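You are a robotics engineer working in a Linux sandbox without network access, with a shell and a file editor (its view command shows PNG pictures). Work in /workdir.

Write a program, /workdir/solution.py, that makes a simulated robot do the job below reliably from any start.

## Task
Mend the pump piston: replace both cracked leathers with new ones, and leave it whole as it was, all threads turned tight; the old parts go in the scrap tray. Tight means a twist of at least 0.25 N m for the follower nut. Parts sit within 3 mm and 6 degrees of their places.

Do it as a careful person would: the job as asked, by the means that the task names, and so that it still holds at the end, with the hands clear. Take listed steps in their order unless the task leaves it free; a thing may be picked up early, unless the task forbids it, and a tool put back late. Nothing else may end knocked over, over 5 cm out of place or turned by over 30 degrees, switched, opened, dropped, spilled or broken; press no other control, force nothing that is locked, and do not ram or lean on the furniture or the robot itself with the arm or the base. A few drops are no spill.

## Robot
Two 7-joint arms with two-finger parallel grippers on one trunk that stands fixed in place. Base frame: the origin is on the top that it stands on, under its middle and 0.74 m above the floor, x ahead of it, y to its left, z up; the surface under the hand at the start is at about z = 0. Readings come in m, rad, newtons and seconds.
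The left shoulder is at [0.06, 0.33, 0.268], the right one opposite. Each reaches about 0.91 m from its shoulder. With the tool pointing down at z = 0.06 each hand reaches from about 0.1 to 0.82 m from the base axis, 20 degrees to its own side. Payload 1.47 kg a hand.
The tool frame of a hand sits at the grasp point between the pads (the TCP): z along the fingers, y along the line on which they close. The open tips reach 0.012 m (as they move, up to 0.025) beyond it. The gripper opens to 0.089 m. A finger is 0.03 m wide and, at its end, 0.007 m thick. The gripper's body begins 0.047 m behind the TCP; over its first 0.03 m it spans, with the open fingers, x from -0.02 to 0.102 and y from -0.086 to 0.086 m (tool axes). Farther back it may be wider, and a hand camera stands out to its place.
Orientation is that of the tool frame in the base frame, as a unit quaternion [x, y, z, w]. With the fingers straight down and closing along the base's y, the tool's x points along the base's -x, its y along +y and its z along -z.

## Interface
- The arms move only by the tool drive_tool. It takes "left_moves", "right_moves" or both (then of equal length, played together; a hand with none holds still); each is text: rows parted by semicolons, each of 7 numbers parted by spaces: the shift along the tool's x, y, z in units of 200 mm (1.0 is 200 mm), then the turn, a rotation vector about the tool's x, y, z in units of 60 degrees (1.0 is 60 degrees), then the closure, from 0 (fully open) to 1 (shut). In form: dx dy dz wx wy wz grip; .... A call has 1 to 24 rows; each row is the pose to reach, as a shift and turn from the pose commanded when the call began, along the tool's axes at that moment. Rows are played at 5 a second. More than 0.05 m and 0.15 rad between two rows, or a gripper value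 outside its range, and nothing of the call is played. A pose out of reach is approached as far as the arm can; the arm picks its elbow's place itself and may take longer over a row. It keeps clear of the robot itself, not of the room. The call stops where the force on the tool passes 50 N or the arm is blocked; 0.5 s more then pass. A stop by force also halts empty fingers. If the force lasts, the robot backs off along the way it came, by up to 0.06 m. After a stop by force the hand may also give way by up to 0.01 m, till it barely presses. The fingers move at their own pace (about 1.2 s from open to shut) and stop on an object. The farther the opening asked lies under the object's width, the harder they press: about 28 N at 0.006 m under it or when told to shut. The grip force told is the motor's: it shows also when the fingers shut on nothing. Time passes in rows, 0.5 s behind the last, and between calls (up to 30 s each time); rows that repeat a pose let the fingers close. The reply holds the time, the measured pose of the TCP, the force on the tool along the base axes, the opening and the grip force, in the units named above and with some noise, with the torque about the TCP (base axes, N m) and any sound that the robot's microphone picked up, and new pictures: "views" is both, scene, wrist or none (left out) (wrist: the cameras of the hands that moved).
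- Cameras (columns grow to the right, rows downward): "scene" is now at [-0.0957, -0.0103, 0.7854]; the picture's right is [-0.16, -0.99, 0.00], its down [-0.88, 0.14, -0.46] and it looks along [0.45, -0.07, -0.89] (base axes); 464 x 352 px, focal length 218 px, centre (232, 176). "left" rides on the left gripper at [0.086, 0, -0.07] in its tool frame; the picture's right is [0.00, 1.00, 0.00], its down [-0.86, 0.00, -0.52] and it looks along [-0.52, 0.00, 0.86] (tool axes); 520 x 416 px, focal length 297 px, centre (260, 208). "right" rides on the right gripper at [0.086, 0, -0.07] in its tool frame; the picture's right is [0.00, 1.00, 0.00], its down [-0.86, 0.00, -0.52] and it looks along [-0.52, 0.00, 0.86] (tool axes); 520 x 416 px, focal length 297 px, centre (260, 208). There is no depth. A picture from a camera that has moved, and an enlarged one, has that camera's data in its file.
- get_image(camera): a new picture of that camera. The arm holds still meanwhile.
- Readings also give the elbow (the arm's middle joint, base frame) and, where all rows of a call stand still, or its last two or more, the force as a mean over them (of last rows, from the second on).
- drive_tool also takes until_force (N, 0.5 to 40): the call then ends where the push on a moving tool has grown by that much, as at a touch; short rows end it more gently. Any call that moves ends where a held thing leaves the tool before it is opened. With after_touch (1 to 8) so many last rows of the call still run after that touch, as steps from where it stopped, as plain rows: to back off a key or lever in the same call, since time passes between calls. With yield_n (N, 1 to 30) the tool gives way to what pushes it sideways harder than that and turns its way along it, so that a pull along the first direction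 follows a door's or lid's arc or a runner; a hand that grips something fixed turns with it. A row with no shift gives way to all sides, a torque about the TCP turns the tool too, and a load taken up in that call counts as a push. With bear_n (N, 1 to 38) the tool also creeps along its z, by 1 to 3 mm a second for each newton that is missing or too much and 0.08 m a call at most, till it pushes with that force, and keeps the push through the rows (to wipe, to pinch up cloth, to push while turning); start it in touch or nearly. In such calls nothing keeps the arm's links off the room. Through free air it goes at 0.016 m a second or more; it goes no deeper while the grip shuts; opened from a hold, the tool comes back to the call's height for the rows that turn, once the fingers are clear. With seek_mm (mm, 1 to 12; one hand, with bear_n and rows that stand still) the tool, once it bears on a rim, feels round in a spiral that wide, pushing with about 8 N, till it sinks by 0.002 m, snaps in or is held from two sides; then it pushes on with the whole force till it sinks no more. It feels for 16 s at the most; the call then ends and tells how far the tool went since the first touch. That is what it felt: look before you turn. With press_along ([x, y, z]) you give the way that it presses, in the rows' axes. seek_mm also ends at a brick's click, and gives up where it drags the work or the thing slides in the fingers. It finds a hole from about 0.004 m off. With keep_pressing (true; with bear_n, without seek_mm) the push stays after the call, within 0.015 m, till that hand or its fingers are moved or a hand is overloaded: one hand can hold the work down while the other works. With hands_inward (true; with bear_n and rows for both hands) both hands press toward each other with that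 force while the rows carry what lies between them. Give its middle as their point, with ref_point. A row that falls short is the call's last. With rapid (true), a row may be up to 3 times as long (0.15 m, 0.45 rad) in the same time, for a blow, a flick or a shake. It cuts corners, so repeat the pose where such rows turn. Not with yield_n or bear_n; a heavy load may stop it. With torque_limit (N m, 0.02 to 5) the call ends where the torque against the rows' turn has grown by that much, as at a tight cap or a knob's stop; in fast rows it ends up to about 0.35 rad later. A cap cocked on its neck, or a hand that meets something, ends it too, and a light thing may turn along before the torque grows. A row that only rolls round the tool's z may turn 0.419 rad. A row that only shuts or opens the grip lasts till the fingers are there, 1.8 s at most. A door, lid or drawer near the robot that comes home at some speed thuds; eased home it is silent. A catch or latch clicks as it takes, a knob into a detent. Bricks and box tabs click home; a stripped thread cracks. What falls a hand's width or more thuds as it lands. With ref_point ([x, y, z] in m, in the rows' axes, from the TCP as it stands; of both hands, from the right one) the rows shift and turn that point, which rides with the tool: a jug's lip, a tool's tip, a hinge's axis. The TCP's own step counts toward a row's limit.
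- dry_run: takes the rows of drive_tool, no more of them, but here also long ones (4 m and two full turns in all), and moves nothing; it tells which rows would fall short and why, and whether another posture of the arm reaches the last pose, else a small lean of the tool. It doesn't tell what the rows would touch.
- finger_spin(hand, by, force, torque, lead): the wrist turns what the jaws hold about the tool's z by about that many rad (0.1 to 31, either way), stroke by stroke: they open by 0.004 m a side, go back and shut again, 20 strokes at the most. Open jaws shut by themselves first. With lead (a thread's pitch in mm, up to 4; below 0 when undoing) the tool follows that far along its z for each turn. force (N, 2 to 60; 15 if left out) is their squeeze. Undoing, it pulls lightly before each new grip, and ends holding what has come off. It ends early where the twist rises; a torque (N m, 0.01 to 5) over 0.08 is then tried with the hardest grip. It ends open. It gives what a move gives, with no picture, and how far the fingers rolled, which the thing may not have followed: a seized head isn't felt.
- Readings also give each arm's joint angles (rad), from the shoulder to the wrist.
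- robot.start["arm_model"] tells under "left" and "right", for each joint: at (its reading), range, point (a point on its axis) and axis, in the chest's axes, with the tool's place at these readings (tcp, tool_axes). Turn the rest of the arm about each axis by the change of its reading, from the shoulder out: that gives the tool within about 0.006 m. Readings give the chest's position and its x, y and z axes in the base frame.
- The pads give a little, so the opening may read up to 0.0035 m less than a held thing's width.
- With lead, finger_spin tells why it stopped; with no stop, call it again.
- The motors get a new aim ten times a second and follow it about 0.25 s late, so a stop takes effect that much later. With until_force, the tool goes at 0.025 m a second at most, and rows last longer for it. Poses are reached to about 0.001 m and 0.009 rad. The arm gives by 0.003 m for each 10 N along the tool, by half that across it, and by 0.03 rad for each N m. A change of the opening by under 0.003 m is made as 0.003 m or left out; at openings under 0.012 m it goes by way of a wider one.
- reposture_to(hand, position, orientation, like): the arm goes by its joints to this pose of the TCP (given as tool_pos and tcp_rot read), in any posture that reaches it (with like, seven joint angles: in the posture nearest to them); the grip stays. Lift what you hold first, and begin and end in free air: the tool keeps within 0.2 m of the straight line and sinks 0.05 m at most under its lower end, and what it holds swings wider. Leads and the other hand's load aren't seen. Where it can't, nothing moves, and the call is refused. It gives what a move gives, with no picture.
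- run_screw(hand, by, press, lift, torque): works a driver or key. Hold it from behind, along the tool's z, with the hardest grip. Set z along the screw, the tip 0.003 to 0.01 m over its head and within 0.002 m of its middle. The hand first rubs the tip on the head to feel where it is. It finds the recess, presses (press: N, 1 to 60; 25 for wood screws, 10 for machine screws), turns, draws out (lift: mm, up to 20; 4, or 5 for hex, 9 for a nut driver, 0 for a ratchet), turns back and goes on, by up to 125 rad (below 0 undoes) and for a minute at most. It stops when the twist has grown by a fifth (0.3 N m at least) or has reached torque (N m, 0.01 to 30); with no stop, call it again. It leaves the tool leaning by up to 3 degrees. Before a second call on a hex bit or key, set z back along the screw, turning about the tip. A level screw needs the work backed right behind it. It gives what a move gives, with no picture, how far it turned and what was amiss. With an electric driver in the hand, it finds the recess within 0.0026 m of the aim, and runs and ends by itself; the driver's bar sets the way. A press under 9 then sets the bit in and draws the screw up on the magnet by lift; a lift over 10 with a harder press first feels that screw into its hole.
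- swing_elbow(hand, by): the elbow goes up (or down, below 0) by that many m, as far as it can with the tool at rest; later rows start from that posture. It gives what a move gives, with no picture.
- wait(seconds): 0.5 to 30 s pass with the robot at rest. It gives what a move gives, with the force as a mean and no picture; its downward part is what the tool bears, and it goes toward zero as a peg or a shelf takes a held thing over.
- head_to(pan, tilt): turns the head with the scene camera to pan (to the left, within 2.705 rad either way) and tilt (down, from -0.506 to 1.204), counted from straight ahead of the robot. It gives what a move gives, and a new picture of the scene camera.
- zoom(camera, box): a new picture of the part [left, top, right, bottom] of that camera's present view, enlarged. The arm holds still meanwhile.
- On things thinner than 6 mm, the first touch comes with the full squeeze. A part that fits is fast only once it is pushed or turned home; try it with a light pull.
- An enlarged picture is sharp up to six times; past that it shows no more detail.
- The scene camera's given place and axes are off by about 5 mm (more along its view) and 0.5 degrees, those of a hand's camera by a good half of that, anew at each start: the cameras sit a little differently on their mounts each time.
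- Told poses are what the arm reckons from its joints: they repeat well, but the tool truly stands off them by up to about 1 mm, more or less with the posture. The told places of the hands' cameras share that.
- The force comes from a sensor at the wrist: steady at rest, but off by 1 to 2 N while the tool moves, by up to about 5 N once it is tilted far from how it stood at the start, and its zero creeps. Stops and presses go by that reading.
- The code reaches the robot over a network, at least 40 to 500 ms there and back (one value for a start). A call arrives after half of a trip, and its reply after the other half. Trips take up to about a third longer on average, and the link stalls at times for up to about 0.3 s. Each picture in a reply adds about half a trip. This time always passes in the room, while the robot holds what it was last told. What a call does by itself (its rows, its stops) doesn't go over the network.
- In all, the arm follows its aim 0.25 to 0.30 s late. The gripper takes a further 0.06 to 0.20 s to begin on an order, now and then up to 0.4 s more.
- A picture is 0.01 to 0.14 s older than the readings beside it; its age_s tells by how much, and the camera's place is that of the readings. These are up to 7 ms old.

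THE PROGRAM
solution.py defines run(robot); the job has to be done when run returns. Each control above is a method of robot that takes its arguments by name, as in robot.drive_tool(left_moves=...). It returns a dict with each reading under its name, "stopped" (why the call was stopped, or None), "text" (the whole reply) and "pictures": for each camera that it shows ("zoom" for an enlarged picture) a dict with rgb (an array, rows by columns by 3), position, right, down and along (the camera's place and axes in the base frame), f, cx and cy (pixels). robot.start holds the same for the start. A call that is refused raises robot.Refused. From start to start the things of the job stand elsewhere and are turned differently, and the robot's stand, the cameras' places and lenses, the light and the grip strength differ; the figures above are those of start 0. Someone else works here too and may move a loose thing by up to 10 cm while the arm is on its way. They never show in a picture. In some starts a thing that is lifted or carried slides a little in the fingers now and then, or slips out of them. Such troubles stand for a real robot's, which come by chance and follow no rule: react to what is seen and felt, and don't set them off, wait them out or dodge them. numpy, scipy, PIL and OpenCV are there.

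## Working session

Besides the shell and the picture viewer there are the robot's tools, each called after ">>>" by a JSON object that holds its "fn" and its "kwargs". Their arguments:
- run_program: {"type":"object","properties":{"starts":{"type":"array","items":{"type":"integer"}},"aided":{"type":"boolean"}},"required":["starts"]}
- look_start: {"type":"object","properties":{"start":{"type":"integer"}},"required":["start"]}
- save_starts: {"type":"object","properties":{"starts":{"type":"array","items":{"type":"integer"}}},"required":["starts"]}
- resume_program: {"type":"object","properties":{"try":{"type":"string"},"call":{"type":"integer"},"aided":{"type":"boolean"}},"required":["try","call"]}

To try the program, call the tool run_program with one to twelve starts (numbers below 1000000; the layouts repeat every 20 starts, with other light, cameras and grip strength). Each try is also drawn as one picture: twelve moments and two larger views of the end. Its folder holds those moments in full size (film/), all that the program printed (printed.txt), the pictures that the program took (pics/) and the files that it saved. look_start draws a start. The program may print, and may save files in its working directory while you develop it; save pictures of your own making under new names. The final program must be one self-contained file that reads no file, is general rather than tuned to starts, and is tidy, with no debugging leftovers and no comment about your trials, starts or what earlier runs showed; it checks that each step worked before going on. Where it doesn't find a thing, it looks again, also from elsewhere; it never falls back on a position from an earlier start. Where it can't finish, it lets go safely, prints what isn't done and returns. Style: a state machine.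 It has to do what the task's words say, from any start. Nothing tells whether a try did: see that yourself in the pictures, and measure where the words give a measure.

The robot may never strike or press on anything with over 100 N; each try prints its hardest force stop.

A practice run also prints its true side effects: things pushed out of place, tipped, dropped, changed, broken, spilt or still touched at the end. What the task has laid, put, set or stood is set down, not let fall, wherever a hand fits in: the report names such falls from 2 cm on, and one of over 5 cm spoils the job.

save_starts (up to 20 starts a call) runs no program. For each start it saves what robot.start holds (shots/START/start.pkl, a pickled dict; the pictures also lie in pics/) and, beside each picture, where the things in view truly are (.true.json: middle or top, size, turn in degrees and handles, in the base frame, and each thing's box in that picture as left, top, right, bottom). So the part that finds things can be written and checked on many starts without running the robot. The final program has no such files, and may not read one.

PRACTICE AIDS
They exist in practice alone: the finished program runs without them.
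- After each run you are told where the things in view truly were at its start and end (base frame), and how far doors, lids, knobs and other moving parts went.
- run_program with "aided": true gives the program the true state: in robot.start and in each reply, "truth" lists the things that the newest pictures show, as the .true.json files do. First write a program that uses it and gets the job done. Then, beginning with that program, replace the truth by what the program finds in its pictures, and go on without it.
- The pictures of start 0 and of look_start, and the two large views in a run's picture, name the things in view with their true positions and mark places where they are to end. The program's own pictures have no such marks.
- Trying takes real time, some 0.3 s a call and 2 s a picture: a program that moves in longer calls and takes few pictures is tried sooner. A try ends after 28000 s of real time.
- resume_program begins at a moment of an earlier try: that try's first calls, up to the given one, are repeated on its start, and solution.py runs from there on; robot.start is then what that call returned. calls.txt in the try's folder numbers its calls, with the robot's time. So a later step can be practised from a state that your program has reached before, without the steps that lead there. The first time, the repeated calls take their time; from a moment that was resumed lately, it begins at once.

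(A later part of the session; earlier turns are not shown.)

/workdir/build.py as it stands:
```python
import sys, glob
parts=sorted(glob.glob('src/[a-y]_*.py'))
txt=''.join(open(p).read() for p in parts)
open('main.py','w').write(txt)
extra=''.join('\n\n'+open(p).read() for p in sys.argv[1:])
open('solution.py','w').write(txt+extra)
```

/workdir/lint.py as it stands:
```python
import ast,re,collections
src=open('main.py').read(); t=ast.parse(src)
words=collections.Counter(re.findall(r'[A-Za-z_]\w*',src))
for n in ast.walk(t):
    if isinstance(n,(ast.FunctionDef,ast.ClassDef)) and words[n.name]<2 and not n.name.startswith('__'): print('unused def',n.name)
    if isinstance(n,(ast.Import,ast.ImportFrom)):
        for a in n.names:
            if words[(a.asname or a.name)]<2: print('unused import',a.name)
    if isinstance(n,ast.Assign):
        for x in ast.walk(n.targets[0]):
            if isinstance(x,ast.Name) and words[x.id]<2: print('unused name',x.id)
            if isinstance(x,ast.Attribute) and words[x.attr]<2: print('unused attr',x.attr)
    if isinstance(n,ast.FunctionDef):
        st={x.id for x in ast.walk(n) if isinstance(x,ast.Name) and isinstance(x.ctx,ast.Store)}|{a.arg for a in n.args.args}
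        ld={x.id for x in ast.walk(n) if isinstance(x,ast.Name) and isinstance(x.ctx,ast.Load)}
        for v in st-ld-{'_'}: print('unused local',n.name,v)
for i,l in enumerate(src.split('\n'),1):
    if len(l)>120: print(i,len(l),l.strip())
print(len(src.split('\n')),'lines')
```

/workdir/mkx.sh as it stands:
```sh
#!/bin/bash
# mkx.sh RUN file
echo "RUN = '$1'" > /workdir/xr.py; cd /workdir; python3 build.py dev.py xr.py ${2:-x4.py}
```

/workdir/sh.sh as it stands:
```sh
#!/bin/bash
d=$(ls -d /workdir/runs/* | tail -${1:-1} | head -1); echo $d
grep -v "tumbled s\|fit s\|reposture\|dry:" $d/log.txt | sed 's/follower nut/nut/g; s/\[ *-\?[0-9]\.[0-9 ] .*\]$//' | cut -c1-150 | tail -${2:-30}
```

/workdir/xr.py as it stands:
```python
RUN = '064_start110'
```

>>> {"fn": "resume_program", "kwargs": {"try": "064_start105", "call": 681, "aided": true}}

```text
start 105: the program ran to its end; ended at 827 s after 93 calls; force stops 0; side effects: piston nut is still touched; piston nut was dropped, not set down; picture: runs/081_start105/film.png
truly, at the start (base frame, m): spacer ring middle [0.28, -0.11, 0.117], turned -90.0 degrees; new leather middle [0.196, 0.059, 0.008], turned -108.0 degrees; new leather middle [0.329, 0.059, 0.008], turned -116.0 degrees; follower nut middle [0.28, -0.11, 0.143], turned -90.0 degrees; cracked leather middle [0.28, -0.11, 0.096], turned -90.0 degrees; cracked leather middle [0.28, -0.11, 0.127], turned -90.0 degrees; scrap tray top [0.29, -0.36, 0.004], turned -93.0 degrees; scrap tray middle [0.29, -0.36, 0.014], turned -93.0 degrees; leaflet middle [0.592, -0.067, 0.133], turned -92.0 degrees
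truly, at the end (base frame, m): new leather middle [0.298, 0.229, 0.008], turned -71.0 degrees; new leather middle [0.329, 0.059, 0.008], turned -116.0 degrees; follower nut middle [0.405, -0.076, 0.048], turned 7.0 degrees; cracked leather middle [0.281, -0.11, 0.096], turned -90.0 degrees; cracked leather middle [0.281, -0.11, 0.127], turned -90.0 degrees; scrap tray top [0.29, -0.36, 0.004], turned -93.0 degrees; leaflet middle [0.592, -0.067, 0.133], turned -92.0 degrees; scrap tray middle [0.29, -0.36, 0.014], turned -93.0 degrees
lay_aside: stopped in row 6 (left hand): the held thing left the tool
```

```bash
cd /workdir && ./sh.sh 1 30; ./mkx.sh 064_start110
```

```text
/workdir/runs/081_start105
 697.6 #64 p4    find_tumbled True at [ 0.1905 -0.1452  0.014 ] [ 0.1891 -0.1462  0.008 ] axis [0. 0. 1.] 
 697.6 #64 p4 STATE fetch nut 
 708.0 #70 p4    plan left yaw -15 lean 0.0 via [[0.25, 0.32, 0.55], [0.189, -0.146, 0.22], [0.189, -0.146, 0.097]]
 714.6 #74 p6    find_tumbled True at [ 0.1891 -0.1462  0.008 ] [ 0.1907 -0.1447  0.008 ] axis [0. 0. 1.] 
 723.3 #78 p8    find_tumbled True at [ 0.1907 -0.1447  0.008 ] [ 0.1911 -0.1449  0.008 ] axis [0. 0. 1.] 
 734.1 #83 p9    measure_held [-0.2416  1.0758 11.7086] tilt -0.4 base [ 0.1913 -0.1438  0.0553] gap 0.0416 F 
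 734.1 #83 p9 STATE lay_aside nut 
 734.1 #84 p9    plan left yaw -135 lean 0.0 via [[0.191, -0.145, 0.22], [0.405, -0.075, 0.22], [0.405, -0.075, 0.098]]
 739.2 #86 p9     drive_tool heard: thud | stopped in row 6 (left hand): the held thing left the tool
 739.2 #86 p9   TROUBLE stopped in row 6 (left hand): the held thing left the tool ['lay_aside', 'follow', 'move']
 739.2 #86 p9 STATE recover nut 
 742.6 #88 p9 STATE search nut 
 758.5 #99 p11    find_tumbled True at [ 0.2139 -0.1433  0.014 ] [ 0.2135 -0.1429  0.0082] axis [-0.01  0.    1.  ] 
 758.5 #99 p11 STATE fetch nut 
 758.5 #100 p11    plan right yaw 165 lean 0.5 via [[0.221, -0.136, 0.36], [0.207, -0.141, 0.22], [0.207, -0.141, 0.101]]
 767.0 #104 p13    find_tumbled True at [ 0.2135 -0.1429  0.0082] [ 0.2142 -0.1413  0.0082] axis [-0.    0.01  1.  ] 
 777.0 #108 p15    find_tumbled True at [ 0.2142 -0.1413  0.0082] [ 0.2143 -0.1415  0.0083] axis [-0.01  0.    1.  ] 
 787.1 #112 p16    measure_held [-0.9079 -0.2385 16.1233] tilt 27.1 base [ 0.2141 -0.1415  0.0568] gap 0.0416 F 
 787.1 #112 p16 STATE lay_aside nut 
 787.1 #113 p16    plan right yaw -90 lean 0.0 via [[0.207, -0.14, 0.22], [0.406, -0.083, 0.22], [0.406, -0.083, 0.101]]
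 796.9 #118 p18    measure_held [-0.8347 -0.2508 16.0838] tilt 27.2 base [ 0.4055 -0.0764  0.0614] gap 0.0416 F 
 801.8 #120 p18     drive_tool stopped in row 6 (right hand): TOUCH
 805.4 #123 p19    find_level nut True [ 0.4052 -0.0768  0.016 ]
 805.4 #123 p19 STATE fetch nut 
 812.3 #127 p19    plan right yaw -90 lean 0.0 via [[0.331, -0.084, 0.4], [0.405, -0.077, 0.22], [0.405, -0.077, 0.097]]
 816.1 #130 p20    find_level nut True [ 0.4052 -0.0763  0.016 ]
 818.4 #132 p21    find_level nut True [ 0.4051 -0.0765  0.016 ]
 822.6 #134 p22    find_level nut True [ 0.4049 -0.0762  0.016 ]
 827.1 #138 p23    measure_held [ 0.0933 -0.2354 10.6716] tilt 0.0 base [ 0.4039 -0.0758  0.057 ] gap 0.0416 F 
 827.1 #138 p23 END
```

>>> {"fn": "resume_program", "kwargs": {"try": "064_start110", "call": 60, "aided": true}}

```text
start 110: the program ran to its end; ended at 405 s after 202 calls; force stops 0; side effects: none; picture: runs/082_start110/film.png
truly, at the start (base frame, m): new leather middle [0.289, 0.272, 0.008], turned -67.0 degrees; new leather middle [0.342, 0.006, 0.008], turned -139.0 degrees; follower nut middle [0.23, -0.06, 0.143], turned -90.0 degrees; cracked leather middle [0.23, -0.06, 0.096], turned -90.0 degrees; cracked leather middle [0.23, -0.06, 0.127], turned -90.0 degrees; scrap tray top [0.24, -0.31, 0.004], turned -93.0 degrees; leaflet middle [0.528, -0.131, 0.133], turned -97.0 degrees; scrap tray middle [0.24, -0.31, 0.014], turned -93.0 degrees
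truly, at the end (base frame, m): new leather middle [0.289, 0.272, 0.008], turned -67.0 degrees; new leather middle [0.342, 0.006, 0.008], turned -139.0 degrees; follower nut middle [0.27, -0.363, 0.023], turned 119.0 degrees; cracked leather middle [0.23, -0.06, 0.096], turned -90.0 degrees; cracked leather middle [0.23, -0.06, 0.127], turned -91.0 degrees; scrap tray top [0.24, -0.314, 0.004], turned -92.0 degrees
topple: the follower nut could not be taken as it stood
topple: no hand reaches the follower nut
topple: no hand reaches the follower nut
topple: no hand reaches the follower nut
topple: no hand reaches the follower nut
```

```bash
cd /workdir && ./sh.sh 1 30
```

```text
/workdir/runs/082_start110
 295.6 #129 p6 STATE topple nut 
 295.6 #129 p6   TROUBLE no hand reaches the nut ['topple']
 295.6 #129 p6 STATE regroup nut 
 295.6 #129 p6 STATE recover nut 
 299.6 #132 p6 STATE search nut 
 309.2 #142 p8    find_tumbled True at [ 0.2721 -0.3629  0.014 ] [ 0.2711 -0.3613  0.0232] axis [-0.62  0.05  0.79] 
 309.2 #142 p8 STATE fetch nut 
 309.2 #148 p8    plan None
 318.8 #175 p8    plan None
 318.8 #175 p8 STATE topple nut 
 318.8 #175 p8   TROUBLE no hand reaches the nut ['topple']
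 318.8 #175 p8 STATE regroup nut 
 318.8 #175 p8 STATE recover nut 
 322.9 #178 p8 STATE search nut 
 365.5 #214 p19    find_tumbled True at [ 0.2719 -0.3957  0.014 ] [ 0.271  -0.3645  0.0241] axis [-0.63  0.27  0.73] 
 365.5 #214 p19 STATE fetch nut 
 365.5 #214 p19    plan None
 375.7 #219 p19    plan None
 375.7 #219 p19 STATE topple nut 
 375.7 #219 p19   TROUBLE no hand reaches the nut ['topple']
 375.7 #219 p19 STATE regroup nut 
 375.7 #219 p19 STATE recover nut 
 378.2 #222 p19 STATE search nut 
 393.7 #240 p26    find_tumbled True at [ 0.2737 -0.3925  0.014 ] [ 0.2643 -0.3636  0.0224] axis [-0.37  0.43  0.82] 
 393.7 #240 p26 STATE fetch nut
 399.1 #242 p26    plan None
 405.4 #247 p26    plan None
 405.4 #247 p26 STATE topple nut 
 405.4 #247 p26   TROUBLE no hand reaches the nut ['topple']
 405.4 #247 p26 END
```

```bash
cd /workdir && ./mkx.sh 064_start104
```

```text
(no output)
```

>>> {"fn": "resume_program", "kwargs": {"try": "064_start104", "call": 149, "aided": true}}

```text
start 104: the program ran to its end; ended at 458 s after 51 calls; force stops 0; side effects: piston nut is still touched; piston nut was dropped, not set down; picture: runs/083_start104/film.png
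truly, at the start (base frame, m): spacer ring middle [0.28, -0.11, 0.117], turned -90.0 degrees; new leather middle [0.221, 0.025, 0.008], turned 76.0 degrees; new leather middle [0.228, 0.216, 0.008], turned -147.0 degrees; follower nut middle [0.28, -0.11, 0.143], turned -90.0 degrees; cracked leather middle [0.28, -0.11, 0.096], turned -90.0 degrees; cracked leather middle [0.28, -0.11, 0.127], turned -90.0 degrees; scrap tray top [0.29, -0.36, 0.004], turned -93.0 degrees; leaflet middle [0.548, -0.047, 0.133], turned -103.0 degrees; scrap tray middle [0.29, -0.36, 0.014], turned -93.0 degrees
truly, at the end (base frame, m): new leather middle [0.221, 0.025, 0.008], turned 76.0 degrees; new leather middle [0.228, 0.216, 0.008], turned -147.0 degrees; follower nut middle [0.361, 0.027, 0.049], turned -57.0 degrees; cracked leather middle [0.28, -0.11, 0.096], turned -90.0 degrees; cracked leather middle [0.28, -0.111, 0.127], turned -90.0 degrees; scrap tray top [0.29, -0.36, 0.004], turned -93.0 degrees; leaflet middle [0.548, -0.047, 0.133], turned -103.0 degrees; scrap tray middle [0.29, -0.36, 0.014], turned -93.0 degrees
```

```bash
cd /workdir && ./sh.sh 1 26; ./mkx.sh 064_start111
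```

```text
/workdir/runs/083_start104
 208.9 #47 p0 STATE recover nut 
 387.4 #50 p0 STATE search nut 
 396.5 #59 p2    find_tumbled True at [ 0.3557 -0.1354  0.014 ] [ 0.3557 -0.1354  0.008 ] axis [0. 0. 1.] 
 396.5 #59 p2 STATE fetch nut 
 396.5 #60 p2    plan right yaw -150 lean -0.2 via [[0.334, -0.137, 0.36], [0.358, -0.134, 0.22], [0.358, -0.134, 0.1]]
 405.0 #64 p4    find_tumbled True at [ 0.3557 -0.1354  0.008 ] [ 0.3563 -0.1367  0.008 ] axis [0. 0. 1.] 
 413.9 #68 p6    find_tumbled True at [ 0.3563 -0.1367  0.008 ] [ 0.3565 -0.1364  0.008 ] axis [0. 0. 1.] 
 424.1 #72 p7    measure_held [-0.461   0.5376 13.1918] tilt -11.6 base [ 0.3566 -0.138   0.0559] gap 0.0419 F 
 424.1 #72 p7 STATE lay_aside nut 
 424.1 #73 p7    plan right yaw -90 lean 0.0 via [[0.359, -0.136, 0.22], [0.36, 0.032, 0.22], [0.36, 0.032, 0.099]]
 432.8 #78 p9    measure_held [-0.6736  0.4793 13.3638] tilt -11.3 base [0.3602 0.0267 0.0614] gap 0.0419 F 
 437.7 #80 p9     drive_tool stopped in row 6 (right hand): TOUCH
 441.2 #83 p10    find_level nut True [0.3613 0.0289 0.016 ]
 441.2 #83 p10 STATE fetch nut 
 441.2 #84 p10    plan right yaw -90 lean 0.0 via [[0.36, 0.032, 0.22], [0.361, 0.029, 0.22], [0.361, 0.029, 0.097]]
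 446.4 #88 p11    find_level nut True [0.361  0.0291 0.016 ]
 448.7 #90 p12    find_level nut True [0.3615 0.0291 0.016 ]
 452.7 #92 p13    find_level nut True [0.3609 0.0287 0.016 ]
 457.8 #96 p14    measure_held [ 0.5335  0.4976 10.7952] tilt -0.0 base [0.3615 0.0286 0.057 ] gap 0.0419 F 
 457.8 #96 p14 END
```

>>> {"fn": "resume_program", "kwargs": {"try": "064_start111", "call": 683, "aided": true}}

```text
start 111: the program ran to its end; ended at 728 s after 79 calls; force stops 0; side effects: piston nut is still touched; piston nut was dropped, not set down; picture: runs/084_start111/film.png
truly, at the start (base frame, m): new leather middle [0.317, 0.088, 0.008], turned -166.0 degrees; new leather middle [0.171, 0.143, 0.008], turned -66.0 degrees; follower nut middle [0.23, -0.06, 0.143], turned -90.0 degrees; cracked leather middle [0.23, -0.06, 0.096], turned -90.0 degrees; cracked leather middle [0.23, -0.06, 0.127], turned -90.0 degrees; scrap tray top [0.24, -0.31, 0.004], turned -93.0 degrees; leaflet middle [0.534, -0.078, 0.133], turned -81.0 degrees; scrap tray middle [0.24, -0.31, 0.014], turned -93.0 degrees
truly, at the end (base frame, m): new leather middle [0.317, 0.088, 0.008], turned -166.0 degrees; new leather middle [0.201, 0.254, 0.008], turned -154.0 degrees; follower nut middle [0.36, -0.06, 0.048], turned 46.0 degrees; cracked leather middle [0.23, -0.06, 0.096], turned -90.0 degrees; cracked leather middle [0.23, -0.059, 0.127], turned -91.0 degrees; scrap tray top [0.243, -0.34, 0.004], turned -102.0 degrees; leaflet middle [0.534, -0.078, 0.133], turned -81.0 degrees; scrap tray middle [0.243, -0.34, 0.014], turned -102.0 degrees
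topple: the follower nut could not be taken as it stood
```

```bash
cd /workdir && ./sh.sh 1 26
```

```text
/workdir/runs/084_start111
 626.6 #63 p4    plan None
 636.9 #68 p4    plan None
 636.9 #68 p4 STATE topple nut 
 643.2 #74 p4    plan right yaw -90 lean -0.5 via [[0.251, -0.32, 0.55], [0.286, -0.288, 0.22], [0.286, -0.288, 0.139]]
 658.4 #79 p4     drive_tool stopped in row 10 (right hand): TOUCH
 665.8 #81 p4   TROUBLE the nut could not be taken as it stood ['topple']
 665.8 #81 p4 STATE recover nut 
 667.8 #82 p4 STATE search nut 
 674.0 #88 p6    find_tumbled True at [ 0.2923 -0.2551  0.014 ] [ 0.2921 -0.2523  0.0256] axis [0.15 0.81 0.57] 
 674.0 #88 p6 STATE fetch nut 
 674.0 #89 p6    plan right yaw -105 lean 0.2 via [[0.3, -0.224, 0.36], [0.294, -0.242, 0.22], [0.294, -0.242, 0.118]]
 679.6 #93 p8    find_tumbled True at [ 0.2921 -0.2523  0.0256] [ 0.2932 -0.2516  0.0256] axis [0.14 0.81 0.57] 
 686.5 #96 p10    find_tumbled True at [ 0.2932 -0.2516  0.0256] [ 0.2935 -0.2508  0.0256] axis [0.14 0.81 0.57] 
 695.8 #100 p11    measure_held [-7.5295  0.8942 19.1124] tilt 52.3 base [ 0.2946 -0.2438  0.0677] gap 0.0413 F 
 695.8 #100 p11 STATE lay_aside nut 
 695.8 #101 p11    plan right yaw -90 lean 0.0 via [[0.295, -0.24, 0.22], [0.359, -0.074, 0.22], [0.359, -0.074, 0.101]]
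 703.3 #106 p13    measure_held [-9.3143  0.3038 20.8627] tilt 52.7 base [ 0.3578 -0.0588  0.0588] gap 0.0413 F 
 707.4 #108 p13     drive_tool stopped in row 6 (right hand): TOUCH
 710.7 #111 p14    find_level nut True [ 0.3602 -0.06    0.016 ]
 710.7 #111 p14 STATE fetch nut 
 710.7 #112 p14    plan right yaw -120 lean 0.0 via [[0.359, -0.076, 0.22], [0.36, -0.06, 0.22], [0.36, -0.06, 0.097]]
 717.9 #116 p15    find_level nut True [ 0.3612 -0.0604  0.016 ]
 719.9 #118 p16    find_level nut True [ 0.3608 -0.0599  0.016 ]
 723.7 #120 p17    find_level nut True [ 0.3607 -0.0596  0.016 ]
 727.6 #124 p18    measure_held [-0.3558  0.6162 11.0728] tilt 0.0 base [ 0.3606 -0.0604  0.0556] gap 0.0408 F 
 727.6 #124 p18 END
```

```bash
cd /workdir && python3 build.py && python3 lint.py; rm -rf src_v8; cp -r src src_v8; python3 build.py dev.py
```

```text
1755 lines
```

>>> {"fn": "run_program", "kwargs": {"starts": [200,201,202,203,204,205,206,207,208,209,210,211]}}

```text
start 200: the program ran to its end; ended at 676 s after 258 calls; force stops 0; side effects: none; picture: runs/085_start200/film.png
truly, at the start (base frame, m): spacer ring middle [0.276, -0.092, 0.117], turned -45.0 degrees; new leather middle [0.211, 0.091, 0.008], turned -125.0 degrees; new leather middle [0.143, 0.022, 0.008], turned 151.0 degrees; follower nut middle [0.276, -0.092, 0.143], turned -45.0 degrees; cracked leather middle [0.276, -0.092, 0.096], turned -45.0 degrees; cracked leather middle [0.276, -0.092, 0.127], turned -45.0 degrees; scrap tray top [0.46, -0.262, 0.004], turned -48.0 degrees; leaflet middle [0.501, 0.016, 0.133], turned -47.0 degrees; scrap tray middle [0.46, -0.262, 0.014], turned -48.0 degrees
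truly, at the end (base frame, m): spacer ring middle [0.275, -0.092, 0.117], turned -60.0 degrees; new leather middle [0.276, -0.092, 0.127], turned -126.0 degrees; new leather middle [0.276, -0.092, 0.096], turned 149.0 degrees; follower nut middle [0.276, -0.092, 0.143], turned -6.0 degrees; cracked leather middle [0.485, -0.286, 0.012], turned -28.0 degrees; cracked leather middle [0.434, -0.233, 0.012], turned -28.0 degrees; scrap tray top [0.46, -0.262, 0.004], turned -48.0 degrees
The piston is mended and the nut is tight.

start 201: the program ran to its end; ended at 548 s after 244 calls; force stops 0; side effects: none; picture: runs/085_start201/film.png
truly, at the start (base frame, m): spacer ring middle [0.28, -0.11, 0.117], turned -90.0 degrees; new leather middle [0.317, 0.162, 0.008], turned 152.0 degrees; new leather middle [0.336, -0.004, 0.008], turned 84.0 degrees; follower nut middle [0.28, -0.11, 0.143], turned -90.0 degrees; cracked leather middle [0.28, -0.11, 0.096], turned -90.0 degrees; cracked leather middle [0.28, -0.11, 0.127], turned -90.0 degrees; scrap tray top [0.29, -0.36, 0.004], turned -93.0 degrees; leaflet middle [0.532, -0.033, 0.133], turned -99.0 degrees; scrap tray middle [0.29, -0.36, 0.014], turned -93.0 degrees
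truly, at the end (base frame, m): spacer ring middle [0.28, -0.11, 0.117], turned -89.0 degrees; new leather middle [0.281, -0.11, 0.127], turned 150.0 degrees; new leather middle [0.281, -0.11, 0.096], turned 82.0 degrees; follower nut middle [0.28, -0.11, 0.143], turned 53.0 degrees; cracked leather middle [0.289, -0.392, 0.012], turned -88.0 degrees; cracked leather middle [0.295, -0.317, 0.012], turned -88.0 degrees; scrap tray top [0.29, -0.36, 0.004], turned -93.0 degrees
The piston is mended and the nut is tight.

start 202: the program ran to its end; ended at 626 s after 276 calls; force stops 0; side effects: none; picture: runs/085_start202/film.png
truly, at the start (base frame, m): spacer ring middle [0.28, -0.11, 0.117], turned -90.0 degrees; new leather middle [0.21, 0.155, 0.008], turned -79.0 degrees; new leather middle [0.334, 0.134, 0.008], turned 43.0 degrees; follower nut middle [0.28, -0.11, 0.143], turned -90.0 degrees; cracked leather middle [0.28, -0.11, 0.096], turned -90.0 degrees; cracked leather middle [0.28, -0.11, 0.127], turned -90.0 degrees; scrap tray top [0.29, -0.36, 0.004], turned -93.0 degrees; leaflet middle [0.523, 0.014, 0.133], turned -87.0 degrees; scrap tray middle [0.29, -0.36, 0.014], turned -93.0 degrees
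truly, at the end (base frame, m): spacer ring middle [0.28, -0.109, 0.117], turned -14.0 degrees; new leather middle [0.28, -0.11, 0.127], turned -81.0 degrees; new leather middle [0.28, -0.11, 0.096], turned 61.0 degrees; follower nut middle [0.28, -0.11, 0.143], turned 54.0 degrees; cracked leather middle [0.289, -0.396, 0.012], turned -89.0 degrees; cracked leather middle [0.292, -0.323, 0.012], turned -88.0 degrees; scrap tray top [0.29, -0.36, 0.004], turned -93.0 degrees
fetch: the lower new leather has moved
The piston is mended and the nut is tight.

start 203: the program ran to its end; ended at 564 s after 261 calls; force stops 0; side effects: none; picture: runs/085_start203/film.png
truly, at the start (base frame, m): spacer ring middle [0.276, -0.092, 0.117], turned -45.0 degrees; new leather middle [0.191, 0.091, 0.008], turned -48.0 degrees; new leather middle [0.277, 0.014, 0.008], turned 145.0 degrees; follower nut middle [0.276, -0.092, 0.143], turned -45.0 degrees; cracked leather middle [0.276, -0.092, 0.096], turned -45.0 degrees; cracked leather middle [0.276, -0.092, 0.127], turned -45.0 degrees; scrap tray top [0.46, -0.262, 0.004], turned -48.0 degrees; scrap tray middle [0.46, -0.262, 0.014], turned -48.0 degrees; leaflet middle [0.501, 0.043, 0.133], turned -40.0 degrees
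truly, at the end (base frame, m): spacer ring middle [0.276, -0.092, 0.117], turned -45.0 degrees; new leather middle [0.276, -0.092, 0.127], turned -49.0 degrees; new leather middle [0.275, -0.092, 0.096], turned 144.0 degrees; follower nut middle [0.276, -0.092, 0.143], turned 44.0 degrees; cracked leather middle [0.482, -0.286, 0.012], turned -28.0 degrees; cracked leather middle [0.434, -0.232, 0.012], turned -29.0 degrees; scrap tray top [0.46, -0.262, 0.004], turned -48.0 degrees
The piston is mended and the nut is tight.

start 204: the program ran to its end; ended at 650 s after 335 calls; force stops 0; side effects: none; picture: runs/085_start204/film.png
truly, at the start (base frame, m): spacer ring middle [0.28, -0.11, 0.117], turned -90.0 degrees; new leather middle [0.221, 0.025, 0.008], turned 76.0 degrees; new leather middle [0.228, 0.216, 0.008], turned -147.0 degrees; follower nut middle [0.28, -0.11, 0.143], turned -90.0 degrees; cracked leather middle [0.28, -0.11, 0.096], turned -90.0 degrees; cracked leather middle [0.28, -0.11, 0.127], turned -90.0 degrees; scrap tray top [0.29, -0.36, 0.004], turned -93.0 degrees; leaflet middle [0.548, -0.047, 0.133], turned -103.0 degrees; scrap tray middle [0.29, -0.36, 0.014], turned -93.0 degrees
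truly, at the end (base frame, m): spacer ring middle [0.28, -0.11, 0.117], turned -85.0 degrees; new leather middle [0.28, -0.111, 0.096], turned 74.0 degrees; new leather middle [0.281, -0.11, 0.127], turned -148.0 degrees; follower nut middle [0.28, -0.11, 0.143], turned 36.0 degrees; cracked leather middle [0.289, -0.396, 0.012], turned -88.0 degrees; cracked leather middle [0.292, -0.321, 0.012], turned -87.0 degrees; scrap tray top [0.29, -0.36, 0.004], turned -93.0 degrees
thread_on: stopped in row 7 (right hand): the held thing left the tool
The piston is mended and the nut is tight.

start 205: the program ran to its end; ended at 642 s after 290 calls; force stops 0; side effects: none; picture: runs/085_start205/film.png
truly, at the start (base frame, m): new leather middle [0.196, 0.059, 0.008], turned -108.0 degrees; new leather middle [0.329, 0.059, 0.008], turned -116.0 degrees; follower nut middle [0.28, -0.11, 0.143], turned -90.0 degrees; cracked leather middle [0.28, -0.11, 0.096], turned -90.0 degrees; cracked leather middle [0.28, -0.11, 0.127], turned -90.0 degrees; scrap tray top [0.29, -0.36, 0.004], turned -93.0 degrees; leaflet middle [0.592, -0.067, 0.133], turned -92.0 degrees; scrap tray middle [0.29, -0.36, 0.014], turned -93.0 degrees
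truly, at the end (base frame, m): spacer ring middle [0.28, -0.11, 0.117], turned -90.0 degrees; new leather middle [0.281, -0.11, 0.096], turned -110.0 degrees; new leather middle [0.28, -0.11, 0.127], turned -124.0 degrees; follower nut middle [0.28, -0.11, 0.143], turned -123.0 degrees; cracked leather middle [0.29, -0.394, 0.012], turned -88.0 degrees; cracked leather middle [0.292, -0.322, 0.012], turned -88.0 degrees; scrap tray top [0.29, -0.36, 0.004], turned -93.0 degrees
thread_on: stopped in row 7 (right hand): the held thing left the tool
The piston is mended and the nut is tight.

start 206: the program ran to its end; ended at 622 s after 287 calls; force stops 0; side effects: none; picture: runs/085_start206/film.png
truly, at the start (base frame, m): spacer ring middle [0.332, 0.149, 0.117], turned -135.0 degrees; new leather middle [0.265, 0.078, 0.008], turned -149.0 degrees; new leather middle [0.436, 0.227, 0.008], turned 92.0 degrees; follower nut middle [0.332, 0.149, 0.143], turned -135.0 degrees; cracked leather middle [0.332, 0.149, 0.096], turned -135.0 degrees; cracked leather middle [0.332, 0.149, 0.127], turned -135.0 degrees; scrap tray top [0.163, -0.035, 0.004], turned -138.0 degrees; leaflet middle [0.583, 0.033, 0.133], turned -129.0 degrees; scrap tray middle [0.163, -0.035, 0.014], turned -138.0 degrees
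truly, at the end (base frame, m): spacer ring middle [0.332, 0.149, 0.117], turned -135.0 degrees; new leather middle [0.332, 0.149, 0.096], turned -90.0 degrees; new leather middle [0.332, 0.149, 0.127], turned 105.0 degrees; follower nut middle [0.332, 0.149, 0.143], turned -26.0 degrees; cracked leather middle [0.138, -0.059, 0.012], turned -178.0 degrees; cracked leather middle [0.191, -0.01, 0.012], turned -178.0 degrees; scrap tray top [0.163, -0.035, 0.004], turned -138.0 degrees
The piston is mended and the nut is tight.

start 207: the program ran to its end; ended at 702 s after 272 calls; force stops 0; side effects: none; picture: runs/085_start207/film.png
truly, at the start (base frame, m): new leather middle [0.327, 0.094, 0.008], turned 120.0 degrees; new leather middle [0.167, -0.073, 0.008], turned -7.0 degrees; follower nut middle [0.28, -0.11, 0.143], turned -90.0 degrees; cracked leather middle [0.28, -0.11, 0.096], turned -90.0 degrees; cracked leather middle [0.28, -0.11, 0.127], turned -90.0 degrees; leaflet middle [0.515, -0.208, 0.133], turned -90.0 degrees; scrap tray middle [0.29, -0.36, 0.014], turned -93.0 degrees
truly, at the end (base frame, m): spacer ring middle [0.28, -0.109, 0.117], turned -90.0 degrees; new leather middle [0.28, -0.11, 0.127], turned 119.0 degrees; new leather middle [0.28, -0.11, 0.096], turned -39.0 degrees; follower nut middle [0.28, -0.11, 0.143], turned 42.0 degrees; cracked leather middle [0.288, -0.393, 0.012], turned -88.0 degrees; cracked leather middle [0.292, -0.322, 0.012], turned -88.0 degrees; scrap tray top [0.29, -0.36, 0.004], turned -93.0 degrees
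The piston is mended and the nut is tight.

start 208: the program ran to its end; ended at 559 s after 268 calls; force stops 0; side effects: none; picture: runs/085_start208/film.png
truly, at the start (base frame, m): spacer ring middle [0.23, -0.06, 0.117], turned -90.0 degrees; new leather middle [0.322, -0.042, 0.008], turned -12.0 degrees; new leather middle [0.338, 0.138, 0.008], turned 86.0 degrees; follower nut middle [0.23, -0.06, 0.143], turned -90.0 degrees; cracked leather middle [0.23, -0.06, 0.096], turned -90.0 degrees; cracked leather middle [0.23, -0.06, 0.127], turned -90.0 degrees; scrap tray top [0.24, -0.31, 0.004], turned -93.0 degrees; leaflet middle [0.511, 0.006, 0.133], turned -85.0 degrees; scrap tray middle [0.24, -0.31, 0.014], turned -93.0 degrees
truly, at the end (base frame, m): new leather middle [0.23, -0.06, 0.127], turned 32.0 degrees; new leather middle [0.23, -0.059, 0.096], turned 39.0 degrees; follower nut middle [0.23, -0.06, 0.143], turned 11.0 degrees; cracked leather middle [0.238, -0.346, 0.012], turned -88.0 degrees; cracked leather middle [0.24, -0.268, 0.012], turned -88.0 degrees; scrap tray top [0.24, -0.31, 0.004], turned -93.0 degrees
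The piston is mended and the nut is tight.

start 209: the program ran to its end; ended at 619 s after 281 calls; force stops 0; side effects: none; picture: runs/085_start209/film.png
truly, at the start (base frame, m): new leather middle [0.317, 0.104, 0.008], turned -11.0 degrees; new leather middle [0.218, 0.19, 0.008], turned -93.0 degrees; follower nut middle [0.23, -0.06, 0.143], turned -90.0 degrees; cracked leather middle [0.23, -0.06, 0.096], turned -90.0 degrees; cracked leather middle [0.23, -0.06, 0.127], turned -90.0 degrees; scrap tray top [0.24, -0.31, 0.004], turned -93.0 degrees; leaflet middle [0.556, -0.083, 0.133], turned -84.0 degrees; scrap tray middle [0.24, -0.31, 0.014], turned -93.0 degrees
truly, at the end (base frame, m): new leather middle [0.23, -0.059, 0.096], turned -13.0 degrees; new leather middle [0.23, -0.059, 0.127], turned -95.0 degrees; follower nut middle [0.23, -0.06, 0.143], turned -163.0 degrees; cracked leather middle [0.236, -0.345, 0.012], turned -88.0 degrees; cracked leather middle [0.242, -0.272, 0.012], turned -88.0 degrees; scrap tray top [0.24, -0.31, 0.004], turned -93.0 degrees
The piston is mended and the nut is tight.

start 210: the program ran to its end; ended at 576 s after 272 calls; force stops 0; side effects: none; picture: runs/085_start210/film.png
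truly, at the start (base frame, m): new leather middle [0.289, 0.272, 0.008], turned -67.0 degrees; new leather middle [0.342, 0.006, 0.008], turned -139.0 degrees; follower nut middle [0.23, -0.06, 0.143], turned -90.0 degrees; cracked leather middle [0.23, -0.06, 0.096], turned -90.0 degrees; cracked leather middle [0.23, -0.06, 0.127], turned -90.0 degrees; scrap tray top [0.24, -0.31, 0.004], turned -93.0 degrees; leaflet middle [0.528, -0.131, 0.133], turned -97.0 degrees; scrap tray middle [0.24, -0.31, 0.014], turned -93.0 degrees
truly, at the end (base frame, m): spacer ring middle [0.23, -0.06, 0.117], turned -90.0 degrees; new leather middle [0.23, -0.061, 0.127], turned -69.0 degrees; new leather middle [0.23, -0.06, 0.096], turned -148.0 degrees; follower nut middle [0.23, -0.06, 0.143], turned 14.0 degrees; cracked leather middle [0.24, -0.344, 0.012], turned -118.0 degrees; cracked leather middle [0.244, -0.273, 0.012], turned -84.0 degrees; scrap tray top [0.24, -0.31, 0.004], turned -93.0 degrees
The piston is mended and the nut is tight.

start 211: the program ran to its end; ended at 613 s after 318 calls; force stops 0; side effects: none; picture: runs/085_start211/film.png
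truly, at the start (base frame, m): new leather middle [0.317, 0.088, 0.008], turned -166.0 degrees; new leather middle [0.171, 0.143, 0.008], turned -66.0 degrees; follower nut middle [0.23, -0.06, 0.143], turned -90.0 degrees; cracked leather middle [0.23, -0.06, 0.096], turned -90.0 degrees; cracked leather middle [0.23, -0.06, 0.127], turned -90.0 degrees; scrap tray top [0.24, -0.31, 0.004], turned -93.0 degrees; leaflet middle [0.534, -0.078, 0.133], turned -81.0 degrees; scrap tray middle [0.24, -0.31, 0.014], turned -93.0 degrees
truly, at the end (base frame, m): new leather middle [0.23, -0.06, 0.127], turned -168.0 degrees; new leather middle [0.23, -0.06, 0.096], turned -68.0 degrees; follower nut middle [0.23, -0.06, 0.143], turned 12.0 degrees; cracked leather middle [0.239, -0.346, 0.012], turned -89.0 degrees; cracked leather middle [0.242, -0.27, 0.012], turned -88.0 degrees; scrap tray top [0.24, -0.31, 0.004], turned -93.0 degrees
The piston is mended and the nut is tight.
```

```bash
cd /workdir && python3 an.py 085 | cut -c1-170 | head -60; python3 build.py && python3 lint.py && cp solution.py final_b.py
```

```text
085_start200 spins 4 y -0.18..0.01  real 401 s
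085_start201 spins 4 y -0.15..-0.03  real 343 s
085_start202 spins 4 y 0.13..0.27  real 384 s
     #51 p11 lay_aside follower nut: held 0.5 0.3 13.9 t0.7
     #138 p29 fetch lower new leather: weak 0.09 find_level
     fetch lower new leather: #138 p29 TROUBLE the lower new leather has moved ['fetch']
085_start203 spins 4 y 0.12..0.30  real 370 s
085_start204 spins 4 y 0.26..0.36  real 428 s
     #111 p21 lay_aside spacer: held -1.6 0.3 5.3 t0.0
     thread_on upper new leather: #216 p45 drive_tool heard: thud | stopped in row 7 (right hand): the held thing left the tool
     thread_on upper new leather: #216 p45 TROUBLE stopped in row 7 (right hand): the held thing left the tool ['thread_on', 'travel', 'follow', 'move']
     #269 p52 fetch upper new leather: held 2.3 0.3 6.5 t-0.4
     #269 p52 fetch upper new leather: weak 0.31 measure_held
     #274 p53 thread_on upper new leather: held 2.2 0.3 6.5 t-0.3
     #274 p53 thread_on upper new leather: weak 0.3 measure_held
     #278 p54 thread_on upper new leather: held 2.2 0.3 6.5 t-0.4
     #278 p54 thread_on upper new leather: weak 0.23 measure_held
085_start205 spins 4 y -0.23..-0.05  real 401 s
     #49 p11 lay_aside follower nut: held -0.0 -0.1 17.8 t0.3
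     thread_on follower nut: #233 p52 drive_tool heard: thud | stopped in row 7 (right hand): the held thing left the tool
     thread_on follower nut: #233 p52 TROUBLE stopped in row 7 (right hand): the held thing left the tool ['thread_on', 'travel', 'follow', 'move']
085_start206 spins 4 y 0.02..0.11  real 404 s
     #141 p33 fetch lower new leather: held -0.5 0.1 13.4 t19.8
     #147 p35 lay_aside lower new leather: held -0.5 0.1 13.4 t20.0
     #205 p49 thread_on spacer: held 1.3 0.1 2.8 t-3.3
     thread_on upper new leather: #234 p55 drive_tool stopped in row 6 (right hand): TOUCH
     thread_on upper new leather: #235 p55 drive_tool the right tool went since the first touch: [-0.0004, -0.001, -0.0149] | stopped in row 4 (right hand): it sank and b
085_start207 spins 4 y -0.09..0.02  real 412 s
085_start208 spins 4 y -0.00..0.12  real 357 s
085_start209 spins 4 y 0.11..0.27  real 395 s
085_start210 spins 4 y -0.35..-0.13  real 371 s
085_start211 spins 4 y 0.20..0.29  real 414 s
1755 lines
```

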